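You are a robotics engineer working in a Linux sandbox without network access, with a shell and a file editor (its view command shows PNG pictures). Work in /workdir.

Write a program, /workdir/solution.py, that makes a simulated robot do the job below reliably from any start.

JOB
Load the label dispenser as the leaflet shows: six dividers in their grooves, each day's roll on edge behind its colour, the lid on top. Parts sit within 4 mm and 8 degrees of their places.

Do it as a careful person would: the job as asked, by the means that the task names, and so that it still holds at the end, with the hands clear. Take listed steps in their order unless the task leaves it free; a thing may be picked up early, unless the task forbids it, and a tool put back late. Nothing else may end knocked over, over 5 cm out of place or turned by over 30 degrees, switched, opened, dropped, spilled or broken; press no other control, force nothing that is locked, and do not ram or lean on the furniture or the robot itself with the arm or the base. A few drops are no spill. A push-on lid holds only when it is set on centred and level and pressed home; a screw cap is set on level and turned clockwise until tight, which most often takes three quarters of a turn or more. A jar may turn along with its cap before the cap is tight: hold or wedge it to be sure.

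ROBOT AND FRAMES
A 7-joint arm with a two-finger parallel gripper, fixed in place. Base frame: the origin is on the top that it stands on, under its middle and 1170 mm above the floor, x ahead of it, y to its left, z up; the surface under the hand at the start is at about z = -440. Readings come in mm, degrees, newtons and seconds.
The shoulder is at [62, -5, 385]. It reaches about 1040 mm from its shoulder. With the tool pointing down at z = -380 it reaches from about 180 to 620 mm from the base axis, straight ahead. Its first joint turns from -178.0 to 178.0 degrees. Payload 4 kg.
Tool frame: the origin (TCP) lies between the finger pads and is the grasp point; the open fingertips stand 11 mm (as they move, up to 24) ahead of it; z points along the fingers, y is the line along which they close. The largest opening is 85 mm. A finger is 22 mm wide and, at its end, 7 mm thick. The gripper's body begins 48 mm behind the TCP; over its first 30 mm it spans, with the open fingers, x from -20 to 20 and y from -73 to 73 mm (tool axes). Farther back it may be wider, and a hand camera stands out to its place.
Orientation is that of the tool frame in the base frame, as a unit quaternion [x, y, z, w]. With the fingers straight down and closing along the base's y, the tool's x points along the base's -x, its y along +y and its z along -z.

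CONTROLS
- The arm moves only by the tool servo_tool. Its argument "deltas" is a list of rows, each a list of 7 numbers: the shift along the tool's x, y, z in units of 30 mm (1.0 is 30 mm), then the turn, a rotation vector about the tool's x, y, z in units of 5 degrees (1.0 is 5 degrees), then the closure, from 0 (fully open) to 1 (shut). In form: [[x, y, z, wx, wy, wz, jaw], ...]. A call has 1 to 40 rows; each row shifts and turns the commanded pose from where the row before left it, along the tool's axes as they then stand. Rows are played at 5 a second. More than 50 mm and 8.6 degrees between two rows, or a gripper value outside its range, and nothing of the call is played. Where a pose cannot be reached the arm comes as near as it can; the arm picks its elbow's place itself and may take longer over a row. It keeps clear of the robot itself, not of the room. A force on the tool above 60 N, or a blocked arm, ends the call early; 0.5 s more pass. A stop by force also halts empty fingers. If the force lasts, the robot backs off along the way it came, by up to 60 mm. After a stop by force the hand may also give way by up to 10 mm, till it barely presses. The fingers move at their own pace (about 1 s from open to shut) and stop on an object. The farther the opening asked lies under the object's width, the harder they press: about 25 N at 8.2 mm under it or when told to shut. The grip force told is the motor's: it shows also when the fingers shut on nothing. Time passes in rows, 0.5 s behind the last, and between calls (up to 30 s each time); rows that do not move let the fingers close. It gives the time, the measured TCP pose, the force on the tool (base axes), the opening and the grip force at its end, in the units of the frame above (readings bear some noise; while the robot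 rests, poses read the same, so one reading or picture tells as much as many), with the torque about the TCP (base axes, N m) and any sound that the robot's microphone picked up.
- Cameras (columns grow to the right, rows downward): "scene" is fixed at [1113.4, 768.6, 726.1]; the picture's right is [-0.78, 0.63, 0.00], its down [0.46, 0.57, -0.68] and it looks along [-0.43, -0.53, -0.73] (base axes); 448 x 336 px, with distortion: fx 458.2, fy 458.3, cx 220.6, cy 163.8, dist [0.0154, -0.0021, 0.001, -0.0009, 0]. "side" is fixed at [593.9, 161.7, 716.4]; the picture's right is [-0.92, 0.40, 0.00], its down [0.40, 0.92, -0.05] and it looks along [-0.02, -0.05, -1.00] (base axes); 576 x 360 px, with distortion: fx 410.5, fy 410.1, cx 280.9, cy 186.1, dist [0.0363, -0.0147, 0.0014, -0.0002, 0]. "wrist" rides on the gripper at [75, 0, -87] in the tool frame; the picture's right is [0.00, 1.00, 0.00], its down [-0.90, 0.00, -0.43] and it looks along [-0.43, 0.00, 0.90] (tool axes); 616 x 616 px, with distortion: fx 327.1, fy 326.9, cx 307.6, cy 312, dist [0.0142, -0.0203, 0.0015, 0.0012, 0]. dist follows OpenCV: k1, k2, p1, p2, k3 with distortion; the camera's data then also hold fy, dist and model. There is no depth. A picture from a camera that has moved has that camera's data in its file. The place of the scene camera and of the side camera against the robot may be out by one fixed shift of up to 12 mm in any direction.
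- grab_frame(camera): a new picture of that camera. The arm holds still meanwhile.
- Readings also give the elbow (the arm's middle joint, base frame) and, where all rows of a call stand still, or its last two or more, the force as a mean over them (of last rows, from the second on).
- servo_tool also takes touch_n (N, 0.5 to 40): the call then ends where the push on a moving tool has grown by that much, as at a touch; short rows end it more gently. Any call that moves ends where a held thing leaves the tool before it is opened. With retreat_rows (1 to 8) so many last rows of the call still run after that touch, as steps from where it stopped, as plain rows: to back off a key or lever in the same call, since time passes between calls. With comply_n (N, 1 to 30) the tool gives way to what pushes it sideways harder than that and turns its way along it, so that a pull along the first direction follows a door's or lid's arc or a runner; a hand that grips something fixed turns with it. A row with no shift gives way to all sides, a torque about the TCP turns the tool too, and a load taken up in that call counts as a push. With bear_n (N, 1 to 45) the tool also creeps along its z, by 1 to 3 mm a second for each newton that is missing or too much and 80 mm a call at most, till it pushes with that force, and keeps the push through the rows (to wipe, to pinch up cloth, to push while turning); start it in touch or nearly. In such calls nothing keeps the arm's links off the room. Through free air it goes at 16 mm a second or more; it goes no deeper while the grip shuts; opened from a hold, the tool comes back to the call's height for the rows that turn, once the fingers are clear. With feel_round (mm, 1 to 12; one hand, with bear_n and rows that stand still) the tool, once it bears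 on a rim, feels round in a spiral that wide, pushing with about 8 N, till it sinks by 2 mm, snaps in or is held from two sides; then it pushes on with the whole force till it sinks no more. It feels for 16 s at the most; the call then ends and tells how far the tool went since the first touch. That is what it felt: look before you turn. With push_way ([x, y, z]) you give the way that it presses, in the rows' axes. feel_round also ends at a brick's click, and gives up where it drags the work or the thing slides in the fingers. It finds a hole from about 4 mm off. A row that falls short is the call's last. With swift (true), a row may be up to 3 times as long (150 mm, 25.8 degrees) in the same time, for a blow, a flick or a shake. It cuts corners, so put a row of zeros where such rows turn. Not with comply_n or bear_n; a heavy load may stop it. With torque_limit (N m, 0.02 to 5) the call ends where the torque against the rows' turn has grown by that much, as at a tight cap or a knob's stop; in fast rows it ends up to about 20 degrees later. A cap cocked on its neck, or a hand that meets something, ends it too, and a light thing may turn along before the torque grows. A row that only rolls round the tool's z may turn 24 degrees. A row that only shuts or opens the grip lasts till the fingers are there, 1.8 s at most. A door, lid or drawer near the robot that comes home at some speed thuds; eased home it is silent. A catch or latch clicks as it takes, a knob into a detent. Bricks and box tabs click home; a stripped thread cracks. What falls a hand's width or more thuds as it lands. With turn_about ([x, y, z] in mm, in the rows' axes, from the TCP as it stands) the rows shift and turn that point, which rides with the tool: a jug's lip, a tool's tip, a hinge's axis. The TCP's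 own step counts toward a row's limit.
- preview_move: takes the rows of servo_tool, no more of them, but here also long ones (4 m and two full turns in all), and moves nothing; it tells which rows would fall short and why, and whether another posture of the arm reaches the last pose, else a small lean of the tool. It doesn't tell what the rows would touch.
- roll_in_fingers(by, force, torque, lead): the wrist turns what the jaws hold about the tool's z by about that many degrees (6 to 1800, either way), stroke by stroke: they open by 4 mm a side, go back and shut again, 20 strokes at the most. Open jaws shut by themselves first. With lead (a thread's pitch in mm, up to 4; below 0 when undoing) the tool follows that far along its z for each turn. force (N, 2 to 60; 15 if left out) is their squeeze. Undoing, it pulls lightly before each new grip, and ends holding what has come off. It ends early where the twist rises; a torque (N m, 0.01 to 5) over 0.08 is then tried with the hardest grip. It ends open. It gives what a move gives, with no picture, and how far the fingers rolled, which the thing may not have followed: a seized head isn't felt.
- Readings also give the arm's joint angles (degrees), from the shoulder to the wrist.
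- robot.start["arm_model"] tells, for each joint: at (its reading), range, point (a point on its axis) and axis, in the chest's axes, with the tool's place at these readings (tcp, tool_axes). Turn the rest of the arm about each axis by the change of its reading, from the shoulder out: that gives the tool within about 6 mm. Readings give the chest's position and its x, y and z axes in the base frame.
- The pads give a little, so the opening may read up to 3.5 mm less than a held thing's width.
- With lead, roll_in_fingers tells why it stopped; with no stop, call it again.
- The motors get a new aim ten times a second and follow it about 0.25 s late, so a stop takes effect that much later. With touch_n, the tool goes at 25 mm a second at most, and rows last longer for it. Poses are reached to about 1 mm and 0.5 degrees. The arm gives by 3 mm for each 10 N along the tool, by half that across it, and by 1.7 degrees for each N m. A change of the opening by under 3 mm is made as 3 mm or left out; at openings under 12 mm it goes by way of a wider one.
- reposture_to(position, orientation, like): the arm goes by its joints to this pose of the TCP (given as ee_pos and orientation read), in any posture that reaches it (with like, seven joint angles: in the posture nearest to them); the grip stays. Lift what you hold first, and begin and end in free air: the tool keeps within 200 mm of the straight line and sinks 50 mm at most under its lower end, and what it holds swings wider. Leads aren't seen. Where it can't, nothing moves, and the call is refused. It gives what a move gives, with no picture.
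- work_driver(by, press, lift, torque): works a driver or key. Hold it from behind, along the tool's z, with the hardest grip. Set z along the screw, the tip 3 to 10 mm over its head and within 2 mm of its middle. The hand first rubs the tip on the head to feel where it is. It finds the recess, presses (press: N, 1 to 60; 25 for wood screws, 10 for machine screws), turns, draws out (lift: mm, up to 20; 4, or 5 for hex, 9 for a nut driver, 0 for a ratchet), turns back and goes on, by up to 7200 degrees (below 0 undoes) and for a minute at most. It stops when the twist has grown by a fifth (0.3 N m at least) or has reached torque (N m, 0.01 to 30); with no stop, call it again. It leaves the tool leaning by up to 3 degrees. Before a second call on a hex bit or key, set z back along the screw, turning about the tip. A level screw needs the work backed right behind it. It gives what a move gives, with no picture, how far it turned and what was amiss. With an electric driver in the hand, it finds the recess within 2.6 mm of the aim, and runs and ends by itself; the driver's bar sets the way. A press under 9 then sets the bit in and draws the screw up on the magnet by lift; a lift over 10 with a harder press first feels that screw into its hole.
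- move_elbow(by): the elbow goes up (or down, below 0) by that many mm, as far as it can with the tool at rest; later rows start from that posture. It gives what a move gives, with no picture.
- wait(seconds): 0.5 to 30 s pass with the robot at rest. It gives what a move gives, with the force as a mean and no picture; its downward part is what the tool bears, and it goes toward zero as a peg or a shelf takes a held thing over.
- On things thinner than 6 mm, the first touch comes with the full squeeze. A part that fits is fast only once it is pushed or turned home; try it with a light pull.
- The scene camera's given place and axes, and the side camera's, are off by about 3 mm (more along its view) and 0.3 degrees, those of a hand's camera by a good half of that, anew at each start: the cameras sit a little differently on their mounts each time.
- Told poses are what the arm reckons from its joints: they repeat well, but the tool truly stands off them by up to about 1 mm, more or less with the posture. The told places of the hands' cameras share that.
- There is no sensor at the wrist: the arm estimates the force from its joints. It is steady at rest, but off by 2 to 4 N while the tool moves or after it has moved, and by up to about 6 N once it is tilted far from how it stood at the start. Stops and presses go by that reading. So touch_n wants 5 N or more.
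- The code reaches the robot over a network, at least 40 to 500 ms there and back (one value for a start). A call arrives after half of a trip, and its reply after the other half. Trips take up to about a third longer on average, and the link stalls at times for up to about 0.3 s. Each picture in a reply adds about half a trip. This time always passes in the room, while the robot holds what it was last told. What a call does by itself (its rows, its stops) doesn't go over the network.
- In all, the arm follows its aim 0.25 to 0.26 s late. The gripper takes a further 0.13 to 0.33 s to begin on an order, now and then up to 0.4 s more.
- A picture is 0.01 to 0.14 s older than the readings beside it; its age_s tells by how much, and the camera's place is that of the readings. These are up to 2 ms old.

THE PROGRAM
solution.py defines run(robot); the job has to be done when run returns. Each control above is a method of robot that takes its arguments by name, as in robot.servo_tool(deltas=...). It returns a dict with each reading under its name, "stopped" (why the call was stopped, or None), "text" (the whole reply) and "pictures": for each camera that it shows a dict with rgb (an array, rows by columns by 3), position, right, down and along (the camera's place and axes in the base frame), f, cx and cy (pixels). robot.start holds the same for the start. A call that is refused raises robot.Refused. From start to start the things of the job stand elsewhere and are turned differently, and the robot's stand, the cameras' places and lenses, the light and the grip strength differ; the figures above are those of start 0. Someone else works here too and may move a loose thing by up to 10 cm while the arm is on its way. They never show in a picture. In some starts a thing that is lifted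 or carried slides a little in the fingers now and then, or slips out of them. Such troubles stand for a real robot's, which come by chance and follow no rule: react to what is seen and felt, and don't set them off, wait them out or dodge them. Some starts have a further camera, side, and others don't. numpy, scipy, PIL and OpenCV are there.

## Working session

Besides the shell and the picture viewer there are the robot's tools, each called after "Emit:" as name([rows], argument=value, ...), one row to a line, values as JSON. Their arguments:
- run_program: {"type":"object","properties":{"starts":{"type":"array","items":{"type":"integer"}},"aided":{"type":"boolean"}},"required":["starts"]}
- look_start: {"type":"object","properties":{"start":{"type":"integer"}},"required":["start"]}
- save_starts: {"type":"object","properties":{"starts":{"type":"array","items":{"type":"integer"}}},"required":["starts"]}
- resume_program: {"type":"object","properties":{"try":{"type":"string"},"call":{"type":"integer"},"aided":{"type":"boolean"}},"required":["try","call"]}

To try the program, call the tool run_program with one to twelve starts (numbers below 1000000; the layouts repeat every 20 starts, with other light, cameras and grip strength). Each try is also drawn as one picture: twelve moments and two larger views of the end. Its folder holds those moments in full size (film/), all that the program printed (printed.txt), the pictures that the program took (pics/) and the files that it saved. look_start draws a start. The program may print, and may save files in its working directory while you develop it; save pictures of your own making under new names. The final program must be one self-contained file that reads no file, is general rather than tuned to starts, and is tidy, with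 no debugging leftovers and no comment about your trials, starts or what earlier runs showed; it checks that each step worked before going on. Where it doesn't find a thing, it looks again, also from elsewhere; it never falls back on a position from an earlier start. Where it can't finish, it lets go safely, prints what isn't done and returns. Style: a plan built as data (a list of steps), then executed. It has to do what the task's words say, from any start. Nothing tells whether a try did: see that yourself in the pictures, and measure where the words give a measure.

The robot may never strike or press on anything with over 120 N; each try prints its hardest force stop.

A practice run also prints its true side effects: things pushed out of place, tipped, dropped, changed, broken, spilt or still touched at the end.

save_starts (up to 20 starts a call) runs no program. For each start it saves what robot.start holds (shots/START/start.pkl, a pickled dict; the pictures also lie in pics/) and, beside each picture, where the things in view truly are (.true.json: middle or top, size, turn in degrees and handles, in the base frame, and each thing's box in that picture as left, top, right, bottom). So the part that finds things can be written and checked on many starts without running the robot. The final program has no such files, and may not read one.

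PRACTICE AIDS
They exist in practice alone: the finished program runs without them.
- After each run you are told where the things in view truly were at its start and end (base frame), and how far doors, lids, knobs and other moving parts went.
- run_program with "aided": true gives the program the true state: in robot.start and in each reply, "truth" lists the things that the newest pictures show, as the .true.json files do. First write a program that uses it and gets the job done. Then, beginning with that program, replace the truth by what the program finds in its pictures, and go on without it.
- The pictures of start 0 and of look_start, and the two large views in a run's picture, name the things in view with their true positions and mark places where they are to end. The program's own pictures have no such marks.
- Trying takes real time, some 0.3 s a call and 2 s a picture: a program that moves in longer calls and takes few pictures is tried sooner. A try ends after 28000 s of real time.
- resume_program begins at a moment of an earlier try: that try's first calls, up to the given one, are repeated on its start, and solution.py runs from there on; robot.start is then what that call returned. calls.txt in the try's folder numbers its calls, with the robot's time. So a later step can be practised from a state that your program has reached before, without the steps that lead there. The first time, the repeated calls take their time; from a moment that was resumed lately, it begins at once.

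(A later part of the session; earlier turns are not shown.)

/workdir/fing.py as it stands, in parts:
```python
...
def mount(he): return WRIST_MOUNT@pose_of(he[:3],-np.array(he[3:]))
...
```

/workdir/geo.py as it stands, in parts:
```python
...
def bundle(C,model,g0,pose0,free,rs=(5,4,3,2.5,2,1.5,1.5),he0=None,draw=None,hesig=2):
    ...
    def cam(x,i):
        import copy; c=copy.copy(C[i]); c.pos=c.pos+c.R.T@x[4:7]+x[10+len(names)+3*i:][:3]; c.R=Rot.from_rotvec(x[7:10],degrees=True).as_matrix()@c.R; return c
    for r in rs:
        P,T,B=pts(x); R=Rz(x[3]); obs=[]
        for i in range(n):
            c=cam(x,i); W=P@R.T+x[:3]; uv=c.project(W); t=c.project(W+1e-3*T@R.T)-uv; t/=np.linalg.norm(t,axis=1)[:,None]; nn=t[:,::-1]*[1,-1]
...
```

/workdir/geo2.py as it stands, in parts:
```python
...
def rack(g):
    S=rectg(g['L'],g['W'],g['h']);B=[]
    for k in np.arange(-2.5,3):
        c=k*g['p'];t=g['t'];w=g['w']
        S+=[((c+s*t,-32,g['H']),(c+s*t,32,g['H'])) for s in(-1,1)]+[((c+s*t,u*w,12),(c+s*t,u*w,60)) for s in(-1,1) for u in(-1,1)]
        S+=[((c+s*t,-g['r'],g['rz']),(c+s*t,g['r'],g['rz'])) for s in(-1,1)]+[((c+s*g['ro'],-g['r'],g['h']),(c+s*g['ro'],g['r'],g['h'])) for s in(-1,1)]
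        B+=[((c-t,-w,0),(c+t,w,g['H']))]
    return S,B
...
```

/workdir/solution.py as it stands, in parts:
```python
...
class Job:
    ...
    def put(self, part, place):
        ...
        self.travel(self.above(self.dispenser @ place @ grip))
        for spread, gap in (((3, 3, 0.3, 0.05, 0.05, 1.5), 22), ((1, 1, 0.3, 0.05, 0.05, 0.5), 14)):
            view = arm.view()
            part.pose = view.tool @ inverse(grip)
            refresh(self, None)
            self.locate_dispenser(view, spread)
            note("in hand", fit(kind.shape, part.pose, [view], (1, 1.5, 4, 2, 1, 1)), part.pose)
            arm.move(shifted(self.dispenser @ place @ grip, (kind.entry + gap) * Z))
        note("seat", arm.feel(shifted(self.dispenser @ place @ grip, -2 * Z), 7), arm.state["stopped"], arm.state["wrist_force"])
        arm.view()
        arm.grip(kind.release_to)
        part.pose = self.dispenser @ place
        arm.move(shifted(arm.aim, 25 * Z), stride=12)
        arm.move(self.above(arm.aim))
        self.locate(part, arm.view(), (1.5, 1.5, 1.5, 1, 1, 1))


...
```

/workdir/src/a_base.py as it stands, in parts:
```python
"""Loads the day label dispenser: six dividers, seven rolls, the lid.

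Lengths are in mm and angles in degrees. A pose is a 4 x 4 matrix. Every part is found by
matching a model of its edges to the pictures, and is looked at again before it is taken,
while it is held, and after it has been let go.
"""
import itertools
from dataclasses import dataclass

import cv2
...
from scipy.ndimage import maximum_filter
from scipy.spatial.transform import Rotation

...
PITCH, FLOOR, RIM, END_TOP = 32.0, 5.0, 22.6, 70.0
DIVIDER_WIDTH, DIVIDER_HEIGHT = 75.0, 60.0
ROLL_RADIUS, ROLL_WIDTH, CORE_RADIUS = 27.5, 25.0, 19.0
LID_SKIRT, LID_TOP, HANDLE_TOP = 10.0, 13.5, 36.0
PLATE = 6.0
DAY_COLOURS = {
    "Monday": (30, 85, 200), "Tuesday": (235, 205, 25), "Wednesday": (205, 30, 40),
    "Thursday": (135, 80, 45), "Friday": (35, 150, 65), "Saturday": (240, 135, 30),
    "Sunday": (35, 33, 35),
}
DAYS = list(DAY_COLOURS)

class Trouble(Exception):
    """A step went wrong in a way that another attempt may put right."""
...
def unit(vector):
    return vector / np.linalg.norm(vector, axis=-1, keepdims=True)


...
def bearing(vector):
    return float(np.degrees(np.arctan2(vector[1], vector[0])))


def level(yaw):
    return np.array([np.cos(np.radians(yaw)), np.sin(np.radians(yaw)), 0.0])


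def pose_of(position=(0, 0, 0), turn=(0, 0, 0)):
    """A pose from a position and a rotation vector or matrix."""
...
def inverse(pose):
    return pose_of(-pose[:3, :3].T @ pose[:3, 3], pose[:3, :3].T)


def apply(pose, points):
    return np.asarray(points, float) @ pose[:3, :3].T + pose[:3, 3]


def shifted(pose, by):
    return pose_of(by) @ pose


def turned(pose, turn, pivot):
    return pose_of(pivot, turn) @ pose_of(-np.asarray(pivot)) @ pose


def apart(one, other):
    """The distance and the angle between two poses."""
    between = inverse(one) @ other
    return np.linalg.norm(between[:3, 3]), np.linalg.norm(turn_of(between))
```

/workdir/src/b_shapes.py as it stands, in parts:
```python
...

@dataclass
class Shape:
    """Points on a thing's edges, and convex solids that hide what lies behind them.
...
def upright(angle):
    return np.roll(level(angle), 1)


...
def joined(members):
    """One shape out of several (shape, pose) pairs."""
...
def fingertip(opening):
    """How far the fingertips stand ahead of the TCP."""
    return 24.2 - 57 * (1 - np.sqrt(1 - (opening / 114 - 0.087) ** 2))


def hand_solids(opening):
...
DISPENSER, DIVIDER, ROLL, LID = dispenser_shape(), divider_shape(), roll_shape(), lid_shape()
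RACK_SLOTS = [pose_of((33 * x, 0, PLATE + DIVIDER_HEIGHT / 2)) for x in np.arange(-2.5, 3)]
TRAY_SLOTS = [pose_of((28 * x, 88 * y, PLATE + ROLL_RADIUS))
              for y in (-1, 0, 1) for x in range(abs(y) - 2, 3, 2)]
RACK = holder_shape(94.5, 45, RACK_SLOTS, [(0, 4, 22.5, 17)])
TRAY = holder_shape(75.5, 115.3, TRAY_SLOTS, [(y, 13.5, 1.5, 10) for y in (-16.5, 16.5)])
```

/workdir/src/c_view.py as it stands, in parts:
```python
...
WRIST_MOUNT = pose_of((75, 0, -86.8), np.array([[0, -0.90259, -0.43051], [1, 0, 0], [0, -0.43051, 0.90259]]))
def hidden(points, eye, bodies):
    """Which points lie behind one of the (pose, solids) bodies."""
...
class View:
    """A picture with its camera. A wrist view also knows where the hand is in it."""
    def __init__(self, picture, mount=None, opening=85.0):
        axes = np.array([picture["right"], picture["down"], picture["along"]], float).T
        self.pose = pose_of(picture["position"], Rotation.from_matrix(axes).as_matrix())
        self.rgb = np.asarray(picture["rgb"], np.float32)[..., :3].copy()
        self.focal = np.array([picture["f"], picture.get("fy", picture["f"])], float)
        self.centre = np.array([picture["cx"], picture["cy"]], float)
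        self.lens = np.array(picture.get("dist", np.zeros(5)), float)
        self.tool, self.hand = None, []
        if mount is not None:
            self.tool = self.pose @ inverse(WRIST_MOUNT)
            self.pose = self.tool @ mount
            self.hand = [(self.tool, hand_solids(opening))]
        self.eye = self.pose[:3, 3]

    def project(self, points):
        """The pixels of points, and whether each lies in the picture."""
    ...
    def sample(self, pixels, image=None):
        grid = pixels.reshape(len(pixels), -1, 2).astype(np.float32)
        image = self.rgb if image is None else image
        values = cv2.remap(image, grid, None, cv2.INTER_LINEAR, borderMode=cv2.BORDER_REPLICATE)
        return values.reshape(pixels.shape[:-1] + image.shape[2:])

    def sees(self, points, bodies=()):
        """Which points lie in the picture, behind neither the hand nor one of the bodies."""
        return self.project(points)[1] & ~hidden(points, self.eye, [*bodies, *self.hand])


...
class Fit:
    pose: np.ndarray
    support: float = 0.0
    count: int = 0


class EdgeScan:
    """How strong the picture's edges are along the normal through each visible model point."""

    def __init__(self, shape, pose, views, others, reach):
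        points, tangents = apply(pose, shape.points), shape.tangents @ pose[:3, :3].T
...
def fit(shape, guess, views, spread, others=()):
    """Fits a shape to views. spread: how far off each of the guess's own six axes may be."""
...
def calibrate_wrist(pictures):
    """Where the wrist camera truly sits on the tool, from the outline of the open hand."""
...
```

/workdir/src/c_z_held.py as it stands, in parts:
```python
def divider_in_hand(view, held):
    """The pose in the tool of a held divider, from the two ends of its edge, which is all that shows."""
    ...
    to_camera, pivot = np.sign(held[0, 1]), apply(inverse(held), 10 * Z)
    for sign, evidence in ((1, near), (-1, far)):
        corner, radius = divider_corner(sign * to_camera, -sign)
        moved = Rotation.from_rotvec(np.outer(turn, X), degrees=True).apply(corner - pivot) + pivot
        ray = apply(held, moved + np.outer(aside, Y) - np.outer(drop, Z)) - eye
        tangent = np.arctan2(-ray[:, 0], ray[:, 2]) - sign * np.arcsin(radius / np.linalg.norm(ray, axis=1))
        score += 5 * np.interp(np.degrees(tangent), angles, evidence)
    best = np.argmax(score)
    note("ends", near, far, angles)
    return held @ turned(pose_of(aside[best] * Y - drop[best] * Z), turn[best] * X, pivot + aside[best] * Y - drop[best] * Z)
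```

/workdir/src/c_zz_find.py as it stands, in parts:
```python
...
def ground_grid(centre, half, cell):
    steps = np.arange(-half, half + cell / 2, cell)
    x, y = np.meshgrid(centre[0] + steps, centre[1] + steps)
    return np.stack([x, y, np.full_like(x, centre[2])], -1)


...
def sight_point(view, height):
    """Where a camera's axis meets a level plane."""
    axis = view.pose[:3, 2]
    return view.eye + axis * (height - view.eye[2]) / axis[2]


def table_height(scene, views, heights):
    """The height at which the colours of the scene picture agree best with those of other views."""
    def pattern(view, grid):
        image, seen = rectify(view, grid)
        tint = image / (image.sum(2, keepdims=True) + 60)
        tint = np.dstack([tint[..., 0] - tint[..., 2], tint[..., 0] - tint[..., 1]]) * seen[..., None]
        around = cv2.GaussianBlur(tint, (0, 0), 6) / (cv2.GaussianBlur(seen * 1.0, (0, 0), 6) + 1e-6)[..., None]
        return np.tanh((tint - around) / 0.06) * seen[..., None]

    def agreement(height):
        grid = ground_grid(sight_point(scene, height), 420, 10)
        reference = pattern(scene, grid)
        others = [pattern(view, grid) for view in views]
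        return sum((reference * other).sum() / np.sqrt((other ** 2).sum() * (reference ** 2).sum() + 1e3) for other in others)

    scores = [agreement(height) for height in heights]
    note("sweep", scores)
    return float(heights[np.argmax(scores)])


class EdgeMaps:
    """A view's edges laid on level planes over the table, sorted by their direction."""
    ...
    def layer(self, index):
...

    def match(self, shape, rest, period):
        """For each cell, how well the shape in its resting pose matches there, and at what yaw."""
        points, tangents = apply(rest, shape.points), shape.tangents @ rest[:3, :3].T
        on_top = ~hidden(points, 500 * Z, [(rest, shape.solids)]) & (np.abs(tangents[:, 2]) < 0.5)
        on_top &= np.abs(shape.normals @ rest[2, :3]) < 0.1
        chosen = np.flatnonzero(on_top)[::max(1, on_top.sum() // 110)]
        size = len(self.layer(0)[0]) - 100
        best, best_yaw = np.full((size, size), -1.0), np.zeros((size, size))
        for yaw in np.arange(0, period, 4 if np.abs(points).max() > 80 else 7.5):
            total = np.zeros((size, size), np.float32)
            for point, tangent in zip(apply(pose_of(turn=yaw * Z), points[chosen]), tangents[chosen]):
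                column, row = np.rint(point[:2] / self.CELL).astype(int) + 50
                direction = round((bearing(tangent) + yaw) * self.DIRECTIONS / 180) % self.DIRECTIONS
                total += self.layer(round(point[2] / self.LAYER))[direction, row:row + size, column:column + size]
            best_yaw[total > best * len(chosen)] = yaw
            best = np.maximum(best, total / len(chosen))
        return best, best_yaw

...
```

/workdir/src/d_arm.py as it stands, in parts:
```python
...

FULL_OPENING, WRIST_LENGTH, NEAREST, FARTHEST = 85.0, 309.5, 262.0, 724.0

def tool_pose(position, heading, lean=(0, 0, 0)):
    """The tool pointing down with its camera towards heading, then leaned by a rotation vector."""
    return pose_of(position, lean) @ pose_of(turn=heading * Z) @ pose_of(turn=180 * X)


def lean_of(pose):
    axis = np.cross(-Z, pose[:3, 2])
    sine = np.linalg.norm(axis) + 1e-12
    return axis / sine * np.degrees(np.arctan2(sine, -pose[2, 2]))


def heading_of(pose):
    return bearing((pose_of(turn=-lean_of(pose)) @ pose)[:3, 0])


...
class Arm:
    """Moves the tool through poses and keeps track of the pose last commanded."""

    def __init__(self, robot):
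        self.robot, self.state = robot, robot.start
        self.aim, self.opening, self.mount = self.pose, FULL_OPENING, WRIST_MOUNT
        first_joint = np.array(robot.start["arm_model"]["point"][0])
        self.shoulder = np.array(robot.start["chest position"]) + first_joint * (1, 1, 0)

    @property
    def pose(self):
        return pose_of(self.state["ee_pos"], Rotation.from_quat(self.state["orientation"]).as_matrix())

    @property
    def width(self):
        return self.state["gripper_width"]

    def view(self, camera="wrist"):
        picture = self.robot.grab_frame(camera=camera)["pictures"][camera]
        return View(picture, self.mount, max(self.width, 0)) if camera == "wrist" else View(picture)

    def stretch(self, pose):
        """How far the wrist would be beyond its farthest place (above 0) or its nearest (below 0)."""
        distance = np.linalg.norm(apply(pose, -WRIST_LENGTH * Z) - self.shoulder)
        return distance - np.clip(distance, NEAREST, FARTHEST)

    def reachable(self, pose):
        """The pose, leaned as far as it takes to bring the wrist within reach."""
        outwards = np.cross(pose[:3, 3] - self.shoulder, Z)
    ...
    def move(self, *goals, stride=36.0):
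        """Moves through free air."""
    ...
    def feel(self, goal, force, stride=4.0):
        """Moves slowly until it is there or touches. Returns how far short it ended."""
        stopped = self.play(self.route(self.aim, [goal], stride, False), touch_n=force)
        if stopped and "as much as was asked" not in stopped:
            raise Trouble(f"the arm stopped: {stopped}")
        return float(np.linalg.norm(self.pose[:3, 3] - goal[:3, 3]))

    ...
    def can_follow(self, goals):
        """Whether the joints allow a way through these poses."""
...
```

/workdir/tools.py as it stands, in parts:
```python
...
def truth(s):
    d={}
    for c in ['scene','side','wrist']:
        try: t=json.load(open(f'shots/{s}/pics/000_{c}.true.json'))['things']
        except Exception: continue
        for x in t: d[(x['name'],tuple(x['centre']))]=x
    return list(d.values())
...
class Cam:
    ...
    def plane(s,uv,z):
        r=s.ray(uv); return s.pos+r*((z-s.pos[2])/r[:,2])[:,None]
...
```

```bash
cd /workdir && mkdir -p old && cp -r src old/src1 && git init -q . 2>/dev/null; python - <<'E'
s=open('src/c_zz_find.py').read()
a=s.index('    def match(self'); 
s=s[:a]+'''    def match(self, shape, rest, yaws):
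        """For each cell, how well the shape in its resting pose matches there, and at what yaw."""
        points, tangents = apply(rest, shape.points), shape.tangents @ rest[:3, :3].T
        on_top = ~hidden(points, 500 * Z, [(rest, shape.solids)]) & (np.abs(tangents[:, 2]) < 0.5)
        on_top &= np.abs(shape.normals @ rest[2, :3]) < 0.1
        chosen = np.flatnonzero(on_top)[::max(1, on_top.sum() // 130)]
        size = len(self.layer(0)[0]) - 100
        best, best_yaw = np.full((size, size), -1.0), np.zeros((size, size))
        for yaw in yaws:
            total = np.zeros((size, size), np.float32)
            for point, tangent in zip(apply(pose_of(turn=yaw * Z), points[chosen]), tangents[chosen]):
                column, row = np.rint(point[:2] / self.CELL).astype(int) + 50
                direction = round((bearing(tangent) + yaw) * self.DIRECTIONS / 180) % self.DIRECTIONS
                total += self.layer(round(point[2] / self.LAYER))[direction, row:row + size, column:column + size]
            best_yaw[total > best * len(chosen)] = yaw
            best = np.maximum(best, total / len(chosen))
        return best, best_yaw

    def candidates(self, shape, rest, yaws, count):
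        """The poses at which the shape matches best."""
        score, yaw = self.match(shape, rest, yaws)
        grid = ground_grid(self.centre, self.half, self.CELL)
        cells = np.argwhere(score == maximum_filter(score, 9))
        cells = sorted(map(tuple, cells), key=lambda cell: -score[cell])[:count]
        return [pose_of(grid[cell], yaw[cell] * Z) @ rest for cell in cells]


# ---------------------------------------------------------------------------- colours

def ink(view, points, bodies):
    """The colour of a printed surface, apart from its white lettering; None if too little of it shows."""
    points = points[view.sees(points, bodies)]
    if len(points) < 20:
        return None
    colours = view.sample(view.project(points)[0])
    whiteness = colours.min(1)
    low, high = np.percentile(whiteness, (15, 95))
    return np.median(colours[whiteness <= low + 0.3 * (high - low)], 0)


def roll_colour(view, pose, bodies):
    normals = np.array([upright(a) for a in range(0, 360, 4)])
    normals = normals[normals @ unit(apply(inverse(pose), view.eye)) > 0.45]
    band = (ROLL_RADIUS * normals[:, None] + np.outer(np.arange(-8, 9, 2), X)).reshape(-1, 3)
    return ink(view, apply(pose, band), bodies)


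def strip_patch(bay):
    """Points on one day's field of the colour strip."""
    return np.array([(PITCH * (bay - 3) + x, -41.8, z) for x in range(-12, 13, 2) for z in range(6, 18, 2)])


def tones(colours):
    """A set of colours, freed of the brightness and the cast that they share."""
    logs = np.log(np.array(colours, float) + 40)
    return logs - logs.mean(0)


def likeness_to_week(colours):
    """How well seven colours follow those of the days, from -1 to 1."""
    seen, week = tones(colours), tones(list(DAY_COLOURS.values()))
    return (seen * week).sum() / (np.linalg.norm(week) * max(np.linalg.norm(seen), 1.0))


def days_of(colours):
    """The day that each of seven colours stands for."""
    misfit = ((tones(colours)[:, None] - tones(list(DAY_COLOURS.values()))) ** 2).sum(2)
    return linear_sum_assignment(misfit)[1]
'''
open('src/c_zz_find.py','w').write(s)
s=open('src/a_base.py').read()
s=s.replace("import itertools\nfrom dataclasses import dataclass\n","import copy\nimport itertools\nfrom dataclasses import dataclass, field\n").replace("from scipy.spatial","from scipy.optimize import linear_sum_assignment\nfrom scipy.spatial")
a=s.index('DAY_COLOURS = {'); b=s.index('DAYS =')
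s=s[:a]+'''DAY_COLOURS = {
    "Monday": (40, 95, 195), "Tuesday": (235, 215, 30), "Wednesday": (205, 40, 45),
    "Thursday": (160, 90, 45), "Friday": (55, 160, 75), "Saturday": (240, 140, 35),
    "Sunday": (40, 38, 38),
}
'''+s[b:]
open('src/a_base.py','w').write(s)
s=open('src/c_view.py').read()
s=s.replace('''        self.eye = self.pose[:3, 3]

    def project''','''
    @property
    def eye(self):
        return self.pose[:3, 3]

    def moved_to(self, tool, opening):
        """The same wrist camera with the tool at another pose, to tell what it would see from there."""
        view = copy.copy(self)
        view.pose, view.tool, view.hand = tool @ inverse(self.tool) @ self.pose, tool, [(tool, hand_solids(opening))]
        return view

    def project''')
s=s.replace('''    support: float = 0.0
    count: int = 0
''','''    support: float = 0.0
    count: int = 0

    @property
    def merit(self):
        """The share of the model's visible points that lie on edges, less if these are few."""
        return self.support * self.count / (self.count + 15)
''')
open('src/c_view.py','w').write(s)
s=open('src/c_z_held.py').read()
s=s.replace('    note("ends", near, far, angles)\n','')
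open('src/c_z_held.py','w').write(s)
s=open('src/c_zz_find.py').read()
s=s.replace('''    scores = [agreement(height) for height in heights]
    note("sweep", scores)
    return float(heights[np.argmax(scores)])''','''    return float(max(heights, key=agreement))''')
open('src/c_zz_find.py','w').write(s)
s=open('src/d_arm.py').read()
s=s.replace("262.0, 724.0","262.0, 720.0")
s=s.replace('''        self.aim, self.opening, self.mount = self.pose, FULL_OPENING, WRIST_MOUNT
''','''        self.aim, self.opening = self.pose, FULL_OPENING
        self.mount = calibrate_wrist([robot.start["pictures"]["wrist"]])
''')
open('src/d_arm.py','w').write(s)
E
cat > src/e_bench.py <<'E'
# ---------------------------------------------------------------------------- what stands where

FOUND, CLEAR_HEIGHT = 0.45, 160.0


@dataclass(eq=False)
class Thing:
    name: str
    shape: Shape
    pose: np.ndarray = field(default_factory=pose_of)
    contents: list = field(default_factory=list)

    @property
    def position(self):
        return self.pose[:3, 3]

    def whole(self):
        """Its shape together with what stands in it."""
        return joined([(thing.shape, inverse(self.pose) @ thing.pose) for thing in (self, *self.contents)])

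    def move_to(self, pose):
        for thing in self.contents:
            thing.pose = pose @ inverse(self.pose) @ thing.pose
        self.pose = pose


class Bench:
    """Finds the things on the table and keeps track of them."""

    def __init__(self, arm):
        self.arm, self.table, self.known, self.overviews = arm, None, [], []
        self.start_view = View(arm.robot.start["pictures"]["wrist"], arm.mount)
        self.dispenser, self.lid = Thing("dispenser", DISPENSER), Thing("lid", LID)
        self.rack = Thing("rack", RACK, contents=[Thing("divider", DIVIDER, slot) for slot in RACK_SLOTS])
        self.tray = Thing("tray", TRAY, contents=[Thing("roll", ROLL, slot) for slot in TRAY_SLOTS])
        self.dividers, self.rolls = [], []

    def bodies(self, *but):
        return [(thing.pose, thing.shape.solids) for thing in self.known if thing not in but]

    def holder_of(self, part):
        return next((thing for thing in self.known if part in thing.contents), None)

    def above(self, pose, height=CLEAR_HEIGHT):
        return self.arm.reachable(shifted(pose, (self.table + height - pose[2, 3]) * Z))

    def travel(self, goal):
        """Goes up, across and down."""
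        height = max(self.arm.aim[2, 3] - self.table, goal[2, 3] - self.table, CLEAR_HEIGHT)
        self.arm.move(self.above(self.arm.aim, height), self.above(goal, height), goal)

    def look_at(self, points, eye):
        """A picture from about the given place, with the hand turned so that it shows the points."""
        arm = self.arm
        arm.opening = FULL_OPENING

        def cost(pose):
            unseen = 1 - self.start_view.moved_to(pose, arm.opening).sees(points).mean()
            return 150 * unseen + np.linalg.norm(lean_of(pose)) + abs(arm.twist(pose)) / 15 + 99 * (abs(arm.twist(pose)) > 135)

        headings = bearing(eye - arm.shoulder) + np.arange(0, 360, 15)
        self.travel(min((arm.reachable(tool_pose(eye, h) @ pose_of(-arm.mount[:3, 3])) for h in headings), key=cost))
        return arm.view()

    def look_down(self, spot, height, half):
        """A picture of the table round a spot, from a camera that high above it."""
        spot = np.array([spot[0], spot[1], self.table])
        eye = spot + height * Z + 0.15 * height * unit((spot - self.arm.shoulder) * (1, 1, 0))
        return self.look_at(ground_grid(spot, half, half / 4).reshape(-1, 3), eye)

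    def views_round(self, spot, height):
        """The overviews at hand, then new ones from above a spot and from all round it."""
        yield from list(self.overviews)
        outwards = bearing(spot - self.arm.shoulder)
        for offset in (0 * X, 280 * level(outwards + 90), 280 * level(outwards - 90), 180 * level(outwards)):
            yield self.look_down(spot + offset, height, 300)

    def best_match(self, thing, view, spot, half, depth=0.4):
        """Where round a spot the thing fits a view best. It may stand about depth off the table's height."""
        shape, others = thing.whole(), self.bodies(thing, *thing.contents)
        yaws = bearing(thing.pose[:3, 0]) + np.arange(-90, 90, 4)
        guesses = EdgeMaps(view, (spot[0], spot[1], self.table), half).candidates(shape, np.eye(4), yaws, 6)
        free = [guess for guess in guesses if all(
            np.linalg.norm((guess[:3, 3] - other.position)[:2]) > 70
            for other in self.known if other is not thing and other.shape in (DISPENSER, RACK, TRAY))]
        fits = [fit(shape, guess, [view], (4, 4, depth, 0.1, 0.1, 2), others) for guess in free]
        return max(fits, key=lambda found: found.merit, default=Fit(thing.pose))

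    def find(self, thing, spot):
        """Looks for a thing until a close picture bears it out. Returns that picture."""
        for overview in self.views_round(spot, 500):
            guess = self.best_match(thing, overview, spot, 480)
            note("guess", thing.name, guess)
            if guess.merit < 0.8 * FOUND:
                continue
            view = self.look_down(guess.pose[:3, 3], 330, 120)
            found = self.best_match(thing, view, guess.pose[:3, 3], 200)
            note("find", thing.name, found)
            if found.merit > FOUND:
                thing.move_to(found.pose)
                self.known += [new for new in (thing, *thing.contents) if new not in self.known]
                return view
        raise Trouble(f"the {thing.name} is not to be seen")

    def track(self, thing, view):
        """Makes sure that a thing is still where it was, and follows it if not."""
        stayed = fit(thing.whole(), thing.pose, [view], (3, 3, 0.4, 0.1, 0.1, 1.5), self.bodies(thing, *thing.contents))
        moved = self.best_match(thing, view, thing.position, 240)
        note("track", thing.name, stayed, moved)
        found = moved if moved.merit > stayed.merit + 0.04 else stayed
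        return found

    # The survey

    def find_dispenser(self):
        """Finds the table's height and the dispenser. The hand stays high until both are sure."""
        arm, start = self.arm, self.start_view.tool[2, 3]
        scene, heights = arm.view("scene"), np.arange(start - 800, start - 120, 10)
        self.table = table_height(scene, [self.start_view], heights)
        spot = sight_point(scene, self.table)
        views = [self.start_view]
        for view in self.views_round(spot, max(520, start - self.table + 90)):
            views.append(view)
            self.table = table_height(scene, views, heights)
            guess = self.best_match(self.dispenser, view, spot, 480, 12)
            note("first", self.table, guess)
            if guess.merit < FOUND:
                continue
            self.table = guess.pose[2, 3]
            second = self.look_down(guess.pose[:3, 3], 430, 300)
            guess = self.best_match(self.dispenser, second, guess.pose[:3, 3], 200, 10)
            found = fit(DISPENSER, guess.pose, [view, second], (2, 2, 5, 0.1, 0.1, 1))
            note("second", guess, found)
            if guess.merit > FOUND:
                self.table, self.dispenser.pose = guess.pose[2, 3], guess.pose
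                self.known, self.overviews = [self.dispenser], [second, view]
                return
        raise Trouble("the dispenser is not to be seen")

    def read_strip(self):
        """Tells the dispenser's front from its back by the colour strip, and measures the table's height."""
        dispenser, views = self.dispenser, self.overviews[:1]
        if dispenser.pose[:3, 1] @ (dispenser.position - self.arm.shoulder) > 0:
            dispenser.pose = dispenser.pose @ pose_of(turn=180 * Z)
        for _ in range(2):
            patches = [strip_patch(bay) for bay in range(7)]
            view = self.look_at(apply(dispenser.pose, DISPENSER.points[::8]), apply(dispenser.pose, (0, -175, 290)))
            found = self.best_match(dispenser, view, dispenser.position, 240, 3)
            views = [*views, view] if apart(found.pose, dispenser.pose)[0] < 12 else [view]
            found = fit(DISPENSER, found.pose, views, (2, 2, 4, 0.05, 0.05, 0.7))
            note("strip fit", found)
            if found.merit > FOUND:
                dispenser.pose, self.table = found.pose, found.pose[2, 3]
                colours = [ink(view, apply(dispenser.pose, patch), []) for patch in patches]
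                note("strip", colours, all(c is not None for c in colours) and likeness_to_week(colours))
                if all(colour is not None for colour in colours) and likeness_to_week(colours) > 0.7:
                    return
            dispenser.pose = dispenser.pose @ pose_of(turn=180 * Z)
        raise Trouble("the colour strip is not to be read")

    def find_dividers(self):
        self.rack.move_to(self.dispenser.pose)
        self.find(self.rack, self.dispenser.position)
        self.dividers = sorted(self.rack.contents, key=lambda divider: apart(divider.pose, self.dispenser.pose)[0])

    def find_rolls(self):
        self.tray.move_to(self.dispenser.pose)
        view, rolls = self.find(self.tray, self.dispenser.position), self.tray.contents
        colours = [roll_colour(view, roll.pose, self.bodies(roll)) for roll in rolls]
        note("rolls", colours, [roll.pose for roll in rolls])
        if any(colour is None for colour in colours):
            raise Trouble("a roll is hidden")
        order = np.argsort(days_of(colours))
        note("week", likeness_to_week([colours[k] for k in order]))
        if likeness_to_week([colours[k] for k in order]) < 0.8:
            raise Trouble("the rolls do not have the colours of the days")
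        self.rolls = [rolls[k] for k in order]
        for roll, day in zip(self.rolls, DAYS):
            roll.name = f"{day} roll"

    def find_lid(self):
        self.lid.pose = self.dispenser.pose
        self.find(self.lid, self.dispenser.position)
E
python - <<'E'
s=open('/workdir/src/b_shapes.py').read()
s=s.replace('@dataclass\nclass Shape:','@dataclass(eq=False)\nclass Shape:')
open('/workdir/src/b_shapes.py','w').write(s)
E
cat > src/f_job.py <<'E'
# ---------------------------------------------------------------------------- handling

@dataclass
class Grip:
    """The tool's pose in a part's frame as it takes the part, and as it holds it over its place."""
    take: np.ndarray
    hold: np.ndarray
    width: float
    cost: float


def pinch(tips, heading, lean, width):
    return tool_pose(tips, heading, lean) @ pose_of(-fingertip(width) * Z)


def divider_grips():
    """By its faces. To reach far, the hand goes off the middle and leans a little out of the divider's plane."""
    for heading, lean, aside, height, tilt in itertools.product(
            (-90, 90), range(-30, 31, 3), (-18, -9, 0, 9, 18), (3, 11), range(-8, 9, 2)):
        tips = np.array([0, aside, height])
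        hold = pinch(tips, heading, lean * X, 3)
        yield Grip(turned(hold, tilt * Y, tips), hold, 3, abs(lean) + 1.5 * abs(aside) + 2 * height + 6 * abs(tilt))


def roll_grips():
    """Across its round side, so that the fingers fit between the dividers."""
    for heading, lean, spin in itertools.product((0, 180), range(-24, 25, 2), range(-20, 21, 5)):
        hold = pose_of(turn=lean * X) @ pinch(-9 * Z, heading, 0 * X, 55)
        yield Grip(pose_of(turn=spin * X) @ hold, hold, 55, abs(lean) + 2 * abs(spin))


def lid_grips():
    """By the sides of its handle, or else by the handle's ends."""
    for heading, lean in itertools.product((0, 90, 180, 270), range(-24, 25, 3)):
        width = 60 if heading % 180 else 14
        hold = pinch((18 + abs(lean) / 6) * Z, heading, lean * level(heading + 90), width)
        yield Grip(hold, hold, width, abs(lean) + width / 2)


@dataclass
class Kind:
    """How one kind of part is handled. Heights count from the part's origin."""
    grips: list
    top: float
    entry: float
    slack: float
    release: float
    in_hand_spread: tuple


KINDS = {
    DIVIDER: Kind(list(divider_grips()), DIVIDER_HEIGHT / 2, RIM - FLOOR, 4, 12, None),
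    ROLL: Kind(list(roll_grips()), ROLL_RADIUS, END_TOP - FLOOR, 12, 6, (1.5, 0.5, 3, 0, 1.5, 1)),
    LID: Kind(list(lid_grips()), HANDLE_TOP, LID_SKIRT, 4, 20, (1.5, 1, 3, 1, 1.5, 0.7)),
}
NUDGES = [(0, 0), (0, 0), (0, 1.5), (0, -1.5), (1.2, 0), (-1.2, 0), (0, 3), (0, -3), (2.5, 0), (-2.5, 0)]
TOUCH = 7.0


class Loader:
    """Takes parts and sets them into the dispenser."""

    def __init__(self, arm, bench):
        self.arm, self.bench = arm, bench
        self.part, self.grip, self.held, self.origin = None, None, None, None

    def choose_grip(self, part, goal):
        arm, bench = self.arm, self.bench

        def cost(grip):
            poses = part.pose @ grip.take, goal @ grip.hold
            twist = max(abs(arm.twist(pose)) for pose in poses)
            return grip.cost + 12 * sum(abs(arm.stretch(pose)) for pose in poses) + twist / 10 + max(0, twist - 120)

        ranked = sorted(KINDS[part.shape].grips, key=cost)
        for grip in ranked[:3] + ranked[3:60:8]:
            take, give = part.pose @ grip.take, goal @ grip.hold
            if arm.can_follow([bench.above(take), take, bench.above(take), bench.above(give), give]):
                note("grip", part.name, cost(grip), grip.cost, lean_of(take), lean_of(give), arm.twist(take), arm.twist(give))
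                return grip
        raise Trouble(f"the {part.name} is out of reach")

    def follow(self, thing, view):
        """Makes sure that a thing stands where it stood. If it has been moved, learns where to and starts anew."""
        found = self.bench.track(thing, view)
        distance, angle = apart(thing.pose, found.pose)
        if found.merit < FOUND:
            self.bench.overviews = []
            if self.part is not None:
                self.put_back()
            self.bench.find(thing, thing.position)
            raise Trouble(f"the {thing.name} had to be looked for")
        thing.move_to(found.pose)
        if distance > 12 or angle > 6:
            raise Trouble(f"the {thing.name} has been moved")

    def take(self, part, place):
        arm, bench, kind = self.arm, self.bench, KINDS[part.shape]
        holder = bench.holder_of(part)
        grip = self.choose_grip(part, bench.dispenser.pose @ place)
        aside = part.pose[:3, 0] * np.sign(part.pose[:3, 0] @ (bench.dispenser.position - part.position))
        back = pose_of(-(kind.top - apply(grip.take, fingertip(grip.width) * Z)[2] + 24) * Z)
        arm.opening = min(grip.width + 17, FULL_OPENING)

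        bench.travel(bench.above(shifted(part.pose @ grip.take, 50 * aside)))
        views = [arm.view()]
        self.follow(holder or part, views[0])
        arm.move(arm.reachable(shifted(part.pose @ grip.take @ back, 25 * aside)))
        views.append(arm.view())
        self.follow(holder or part, views[1])
        found = fit(part.shape, part.pose, views, (1.5, 1.5, 0.4, 0.3, 0.3, 1.5), bench.bodies(part))
        note("part", part.name, found, fit(part.shape, found.pose, views[1:], (0.2,) * 6, bench.bodies(part)))
        if found.merit < 0.8 * FOUND:
            raise Trouble(f"the {part.name} is not where it was")
        part.pose = found.pose

        arm.move(part.pose @ grip.take @ back)
        short = arm.feel(part.pose @ grip.take, 8)
        note("down", short)
        if short > 4:
            arm.move(arm.aim @ back, stride=12)
            raise Trouble(f"the fingers met something above the {part.name}")
        arm.grip(0)
        note("gripped", arm.width)
        if not max(1, grip.width - 4) < arm.width < grip.width + 2:
            arm.grip(min(grip.width + 17, FULL_OPENING))
            arm.move(arm.aim @ back, stride=12)
            raise Trouble(f"the fingers missed the {part.name}")
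        if holder:
            holder.contents.remove(part)
        self.part, self.grip, self.held, self.origin = part, grip, inverse(grip.hold), (holder, arm.aim)
        arm.move(shifted(arm.aim, 22 * Z), stride=8)

    def still_held(self):
        return self.part is not None and self.arm.width > max(1, self.grip.width - 5)

    def look_in_hand(self):
        """A picture in which the held part is measured anew, since it may have slid."""
        part, view = self.part, self.arm.view()
        if not self.still_held():
            raise Trouble(f"the {part.name} has slipped out of the fingers")
        taken = inverse(self.grip.hold)
        if part.shape is DIVIDER:
            self.held = divider_in_hand(view, taken)
        else:
            fits = [fit(part.shape, view.tool @ taken @ pose_of(-drop * Z), [view], KINDS[part.shape].in_hand_spread) for drop in (0, 6)]
            found = max(fits, key=lambda found: found.merit)
            note("hand fit", found)
            self.held = inverse(view.tool) @ found.pose if found.merit > 0.8 * FOUND else taken
        part.pose = view.tool @ self.held
        note("held", part.name, inverse(taken) @ self.held, part.pose)
        return view

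    def sighting_pose(self, pose):
        """A pose above the given one from which the held part hides little of the dispenser."""
        bench, points = self.bench, apply(self.bench.dispenser.pose, DISPENSER.points[::5])
        if self.part.shape is not LID:
            return bench.above(pose)
        poses = [bench.above(shifted(pose, -back * level(heading_of(pose))), 240) for back in range(60, 170, 10)]
        return max(poses, key=lambda tool: bench.start_view.moved_to(tool, self.grip.width).sees(
            points, [(tool @ self.held, LID.solids)]).mean())

    def set_in(self, place):
        """Lowers the held part into its place by touch, and lets go once it is all the way down."""
        arm, bench, part, kind = self.arm, self.bench, self.part, KINDS[self.part.shape]
        dispenser = bench.dispenser

        def tool_at(x, y, z):
            return dispenser.pose @ pose_of((x, y, z)) @ place @ inverse(self.held)

        bench.travel(self.sighting_pose(tool_at(0, 0, 0)))
        view = self.look_in_hand()
        self.follow(dispenser, view)
        self.refine_dispenser(view)
        bench.travel(bench.above(tool_at(0, 0, 0)))
        for x, y in NUDGES:
            arm.move(tool_at(x, y, kind.entry + 20))
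            view = self.look_in_hand()
            if part.shape is not LID:
                self.follow(dispenser, view)
                self.refine_dispenser(view)
            arm.move(tool_at(x, y, kind.entry + 12))
            short = arm.feel(tool_at(x, y, -2), TOUCH) - 2
            note("seat", part.name, (x, y), short, arm.state["wrist_force"])
            if short < kind.slack:
                part.pose = dispenser.pose @ place
                return self.let_go(dispenser)
            arm.move(shifted(arm.aim, 10 * Z), stride=8)
        self.put_back()
        raise Trouble(f"the {part.name} does not go in")

    def refine_dispenser(self, view):
        dispenser = self.bench.dispenser
        found = fit(DISPENSER, dispenser.pose, [view], (1, 1, 0.3, 0.05, 0.05, 0.5), self.bench.bodies(dispenser))
        note("refine", found)
        if found.merit > 0.8 * FOUND:
            dispenser.move_to(found.pose)

    def let_go(self, holder):
        arm = self.arm
        arm.grip(min(self.grip.width + KINDS[self.part.shape].release, FULL_OPENING))
        if holder:
            holder.contents.append(self.part)
        self.part = None
        arm.move(arm.aim @ pose_of(-42 * Z), stride=12)

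    def put_back(self):
        """Returns the held part to where it was taken."""
        arm, (holder, tool) = self.arm, self.origin
        self.part.pose = tool @ inverse(self.grip.take)
        self.bench.travel(self.bench.above(tool))
        arm.move(shifted(tool, 45 * Z))
        arm.feel(tool, TOUCH)
        self.let_go(holder)

    def check(self, part, place):
        """Looks whether a part that has been let go sits in its place."""
        arm, bench, views = self.arm, self.bench, []
        above = bench.above(arm.aim, 240 if part.shape is LID else CLEAR_HEIGHT)
        for aside in (45, -45):
            bench.travel(arm.reachable(shifted(above, aside * bench.dispenser.pose[:3, 0])))
            views.append(arm.view())
            goal = bench.dispenser.pose @ place
            spread = (1.2, 2, 2, 0 if part.shape is ROLL else 2, 1.5, 1)
            fits = [fit(part.shape, shifted(goal, high * Z), views, spread, bench.bodies(part)) for high in (0, 9, 18)]
            found = max(fits, key=lambda found: found.merit)
            distance, angle = apart(found.pose, goal)
            note("check", part.name, found, inverse(goal) @ found.pose)
            if found.merit > 0.8 * FOUND and distance < 3.5 and angle < 6:
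                return
        part.pose = found.pose
        raise Trouble(f"the {part.name} does not sit in its place")

    def load(self, part, place):
        if self.part is None:
            self.take(part, place)
        self.set_in(place)
        self.check(part, place)

    def load_divider(self, k):
        self.load(self.bench.dividers[k], pose_of((PITCH * (k - 2.5), 0, FLOOR + DIVIDER_HEIGHT / 2)))

    def load_roll(self, k):
        self.load(self.bench.rolls[k], pose_of((PITCH * (k - 3), 0, FLOOR + ROLL_RADIUS)))

    def load_lid(self):
        self.load(self.bench.lid, pose_of((END_TOP - LID_SKIRT) * Z))

    def stand_clear(self):
        if self.bench.table is not None and self.arm.aim[2, 3] < self.bench.table + CLEAR_HEIGHT:
            self.arm.move(self.bench.above(self.arm.aim), stride=16)


# ---------------------------------------------------------------------------- the plan

ATTEMPTS = 5


@dataclass
class Step:
    title: str
    action: callable
    arguments: tuple = ()


def make_plan(bench, loader):
    return [
        Step("find the dispenser", bench.find_dispenser),
        Step("read the colour strip", bench.read_strip),
        Step("find the rolls", bench.find_rolls),
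        Step("find the lid", bench.find_lid),
        Step("find the dividers", bench.find_dividers),
        *(Step(f"stand divider {k + 1} in its groove", loader.load_divider, (k,)) for k in range(6)),
        *(Step(f"stand the {day} roll in its bay", loader.load_roll, (k,)) for k, day in enumerate(DAYS)),
        Step("put the lid on", loader.load_lid),
        Step("take the hand clear", loader.stand_clear),
    ]


def run(robot):
    arm = Arm(robot)
    bench = Bench(arm)
    loader = Loader(arm, bench)
    for step in make_plan(bench, loader):
        note("step", step.title)
        for _ in range(ATTEMPTS):
            try:
                step.action(*step.arguments)
                break
            except Trouble as trouble:
                print(f"To {step.title}: {trouble}.")
                if dev_trouble(loader, trouble):
                    break
                loader.stand_clear()
E
cat > src/z_dev.py <<'E'
import pickle as _pickle, time as _time, traceback as _tb
_LOG = []
_ROBOT = [None]


def note(*args):
    _LOG.append(("note", _ROBOT[0].n, [("fit", a.pose, a.support, a.count) if isinstance(a, Fit) else a for a in args]))


def _pack(pictures):
    return {c: {**p, "rgb": cv2.imencode(".png", np.asarray(p["rgb"]))[1]} for c, p in (pictures or {}).items()}


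class _Proxy:
    def __init__(self, robot):
        self._r, self.start, self.Refused, self.n = robot, robot.start, robot.Refused, 0

    def __getattr__(self, name):
        def call(**kw):
            self.n += 1
            r = getattr(self._r, name)(**kw)
            _LOG.append((name, self.n, kw, {k: v for k, v in r.items() if k != "pictures"}, _pack(r.get("pictures"))))
            return r
        return call


def dev_trouble(loader, trouble):
    note("TROUBLE", str(trouble))
    if loader.part is not None and not loader.still_held():
        arm = loader.arm
        arm.view()
        arm.view("scene")
        loader.bench.known.remove(loader.part)
        loader.part = None
        loader.stand_clear()
        loader.bench.look_down(arm.aim[:3, 3], 330, 120)
        return True
    return False


_run = run


def run(robot):
    _ROBOT[0] = _Proxy(robot)
    _LOG.append(("start", 0, {}, {k: v for k, v in robot.start.items() if k != "pictures"}, _pack(robot.start.get("pictures"))))
    try:
        _run(_ROBOT[0])
    except Exception:
        print(_tb.format_exc()[-700:])
    finally:
        _pickle.dump(_LOG, open("log.pkl", "wb"))
E
./build.sh dev
cat > t8.py <<'E'
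from t4 import *
class A: pass
for s in range(20):
    T=truth(s); h,P=poses(T); D=P['disp']; S=start(s)
    R=A(); R.start=S; arm=Arm(R); arm.can_follow=lambda g:True
    b=Bench(arm); b.table=h; ld=Loader(arm,b)
    al=lambda p: p if p[:3,0]@D[:3,0]>0 else p@pose_of(turn=180*Z)
    if apply(inverse(D),P['Friday'][:3,3])[0]>0: D=D@pose_of(turn=180*Z)
    dv_=sorted([al(P['rack'])@k for k in RACK_SLOTS],key=lambda p:apart(p,D)[0])
    out=[]
    jobs=[(DIVIDER,dv_[k],pose_of((PITCH*(k-2.5),0,35))) for k in (0,4,5)]+[(ROLL,al(P[d]),pose_of((PITCH*(k-3),0,32.5))) for k,d in enumerate(DAYS)]+[(LID,al(P['lid']),pose_of(60*Z))]
    for sh,p,pl in jobs:
        g=ld.choose_grip(Thing('x',sh,p),D@pl)
        st=max(abs(arm.stretch(p@g.take)),abs(arm.stretch(D@pl@g.hold)))
        tips=apply(g.hold,fingertip(g.width)*Z)
        out.append(f"{np.linalg.norm(lean_of(g.hold)):.0f}"+(f"/d{apart(g.take,g.hold)[1]:.0f}" if apart(g.take,g.hold)[1]>.1 else '')+(f"/a{tips[1]:.0f}h{tips[2]:.0f}" if sh is DIVIDER and abs(tips[1])+tips[2]>4 else '')+(f"/S{st:.0f}" if st>1 else '')+(f"/T{max(abs(arm.twist(p@g.take)),abs(arm.twist(D@pl@g.hold))):.0f}" if max(abs(arm.twist(p@g.take)),abs(arm.twist(D@pl@g.hold)))>100 else '')+('/ends' if g.width==60 else ''))
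    print(s,*out)
E
time python t8.py
```

```text
1260 solution.py
0 0 3 6 0/T101 0/T104 2/T108 16/T111 6/T114 10/T117 14/T109 0
1 3 6 9 0 0 0 0 4 8 10 0
2 6 6 6 6 4 4 10 6 8/T101 8/T104 0
3 3 0 0 6 4 2 20 0 0 14 0
4 6 9 18 8 8 6 12 6 6 10 0
5 0 21/d2 18/d8/a9h3 2 0 0 16 0 2 12/T102 0
6 0 24/d2 18/d8/a0h11 2 2 2 18 4 4/T101 12/T104 0
7 9 0 0 10 6/T116 2 18/T120 4/T104 0/T105 20/T101 0
8 6 24 27/d6 8 8 6 22 6 6 14 0
9 0 3 6 0 0/T101 0/T104 16/T108 2/T111 4/T114 10/T108 0
10 12 0 0 12 8/T103 2 16 0 0 16 0
11 6 0 0 6 2/T109 0 18/T110 2 0/T100 18 0
12 9 0 0 10 6/T119 2 24/T125 10/T105 0/T106 22/d5/T103 0
13 3 12 18 4 6 4 24 6 6/T101 20/T102 0
14 0 12/d4 15/d8/a0h11 0 2 0 18 0 0/T101 12/T104 0
15 0 3 9 2 6 0 20/d5 2 0 20 0
16 3 6 6 0 0 0 8/T103 4/T106 6/T109 8/T105 0
17 0 9 21 0 2 0 16 0 0/T101 8/T104 0
18 0 6 9 4 4 4/T101 10/T104 8/T107 10/T110 14/T103 0
19 15 0 0 16 12/T112 6 20/T114 6 0/T102 22 0
real	0m27.102s
user	0m28.795s
sys	0m0.116s
```

Emit:
run_program(starts=[1,8], aided=true)

```text
start 1: the program ran to its end; ended at 745 s after 386 calls; force stops 0; side effects: none; picture: runs/007_start1/film.png
truly, at the start (base frame, mm): label dispenser middle [327.0, -36.0, 35.0], turned -141.0 degrees; divider middle [186.0, -219.0, 36.0], turned -168.0 degrees; divider middle [154.0, -226.0, 36.0], turned -168.0 degrees; divider middle [122.0, -233.0, 36.0], turned -168.0 degrees; divider middle [89.0, -240.0, 36.0], turned -168.0 degrees; divider middle [57.0, -247.0, 36.0], turned -168.0 degrees; divider middle [25.0, -254.0, 36.0], turned -168.0 degrees; monday label roll middle [494.0, 50.0, 34.0], turned 137.0 degrees; tuesday label roll middle [570.0, 132.0, 34.0], turned 137.0 degrees; wednesday label roll middle [578.0, 11.0, 34.0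], turned 137.0 degrees; thursday label roll middle [486.0, 171.0, 34.0], turned 137.0 degrees; friday label roll middle [532.0, 91.0, 34.0], turned 137.0 degrees; saturday label roll middle [615.0, 52.0, 34.0], turned 137.0 degrees; sunday label roll middle [448.0, 130.0, 34.0], turned 137.0 degrees; dispenser lid middle [396.0, -144.0, 18.0], turned -135.0 degrees; leaflet middle [543.0, -252.0, 133.0], turned -135.0 degrees
truly, at the end (base frame, mm): label dispenser middle [327.0, -37.0, 35.0], turned -141.0 degrees; divider middle [265.0, -88.0, 35.0], turned -141.0 degrees; divider middle [290.0, -68.0, 35.0], turned -141.0 degrees; divider middle [315.0, -48.0, 35.0], turned -141.0 degrees; divider middle [339.0, -28.0, 35.0], turned -141.0 degrees; divider middle [364.0, -8.0, 35.0], turned -141.0 degrees; divider middle [389.0, 13.0, 35.0], turned -141.0 degrees; monday label roll middle [253.0, -98.0, 33.0], turned -52.0 degrees; tuesday label roll middle [278.0, -78.0, 32.0], turned 129.0 degrees; wednesday label roll middle [302.0, -58.0, 33.0], turned -51.0 degrees; thursday label roll middle [328.0, -37.0, 33.0], turned 129.0 degrees; friday label roll middle [352.0, -17.0, 33.0], turned 129.0 degrees; saturday label roll middle [377.0, 4.0, 33.0], turned -51.0 degrees; sunday label roll middle [401.0, 24.0, 33.0], turned -51.0 degrees; dispenser lid middle [345.0, -190.0, 18.0], turned -135.0 degrees; roll cradle middle [532.0, 91.0, 5.0], turned -133.0 degrees
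To read the colour strip: the colour strip is not to be read.
To read the colour strip: the colour strip is not to be read.
To read the colour strip: the colour strip is not to be read.
To read the colour strip: the colour strip is not to be read.
To read the colour strip: the colour strip is not to be read.
To put the lid on: the dispenser had to be looked for.
To put the lid on: the lid has been moved.
To put the lid on: the dispenser had to be looked for.
To put the lid on: the dispenser had to be looked for.
To put the lid on: the dispenser had to be looked for.

start 8: the program ran to its end; ended at 990 s after 429 calls; force stops 0; side effects: none; picture: runs/007_start8/film.png
truly, at the start (base frame, mm): label dispenser middle [625.0, 67.0, -405.0], turned 100.0 degrees; divider middle [533.0, 243.0, -404.0], turned 81.0 degrees; divider middle [539.0, 275.0, -404.0], turned 81.0 degrees; divider middle [544.0, 308.0, -404.0], turned 81.0 degrees; divider middle [549.0, 341.0, -404.0], turned 81.0 degrees; divider middle [555.0, 373.0, -404.0], turned 81.0 degrees; divider middle [560.0, 406.0, -404.0], turned 81.0 degrees; monday label roll middle [555.0, -126.0, -406.0], turned 9.0 degrees; tuesday label roll middle [572.0, -237.0, -406.0], turned 9.0 degrees; wednesday label roll middle [472.0, -167.0, -406.0], turned 9.0 degrees; thursday label roll middle [654.0, -196.0, -406.0], turned 9.0 degrees; friday label roll middle [563.0, -182.0, -406.0], turned 9.0 degrees; saturday label roll middle [480.0, -222.0, -406.0], turned 9.0 degrees; sunday label roll middle [646.0, -141.0, -406.0], turned 9.0 degrees; dispenser lid middle [474.0, 67.0, -422.0], turned 85.0 degrees
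truly, at the end (base frame, mm): label dispenser middle [623.0, 66.0, -405.0], turned 101.0 degrees; divider middle [639.0, -13.0, -405.0], turned 101.0 degrees; divider middle [632.0, 19.0, -405.0], turned 101.0 degrees; divider middle [627.0, 50.0, -405.0], turned 101.0 degrees; divider middle [620.0, 82.0, -405.0], turned 101.0 degrees; divider middle [614.0, 113.0, -405.0], turned 101.0 degrees; divider middle [609.0, 145.0, -405.0], turned 101.0 degrees; monday label roll middle [642.0, -28.0, -407.0], turned -169.0 degrees; tuesday label roll middle [635.0, 3.0, -407.0], turned -170.0 degrees; wednesday label roll middle [629.0, 34.0, -408.0], turned 11.0 degrees; thursday label roll middle [623.0, 66.0, -407.0], turned -169.0 degrees; friday label roll middle [617.0, 96.0, -407.0], turned 11.0 degrees; saturday label roll middle [611.0, 129.0, -407.0], turned 11.0 degrees; sunday label roll middle [605.0, 161.0, -408.0], turned -169.0 degrees; dispenser lid middle [475.0, 66.0, -422.0], turned 85.0 degrees; leaflet middle [292.0, 23.0, -307.0], turned 92.0 degrees
To read the colour strip: the colour strip is not to be read.
To read the colour strip: the colour strip is not to be read.
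To read the colour strip: the colour strip is not to be read.
To read the colour strip: the colour strip is not to be read.
To read the colour strip: the colour strip is not to be read.
To stand the Sunday roll in its bay: the Sunday roll does not sit in its place.
To put the lid on: the dispenser had to be looked for.
To put the lid on: the dispenser had to be looked for.
To put the lid on: the dispenser had to be looked for.
To put the lid on: the dispenser had to be looked for.
To put the lid on: the dispenser had to be looked for.
```

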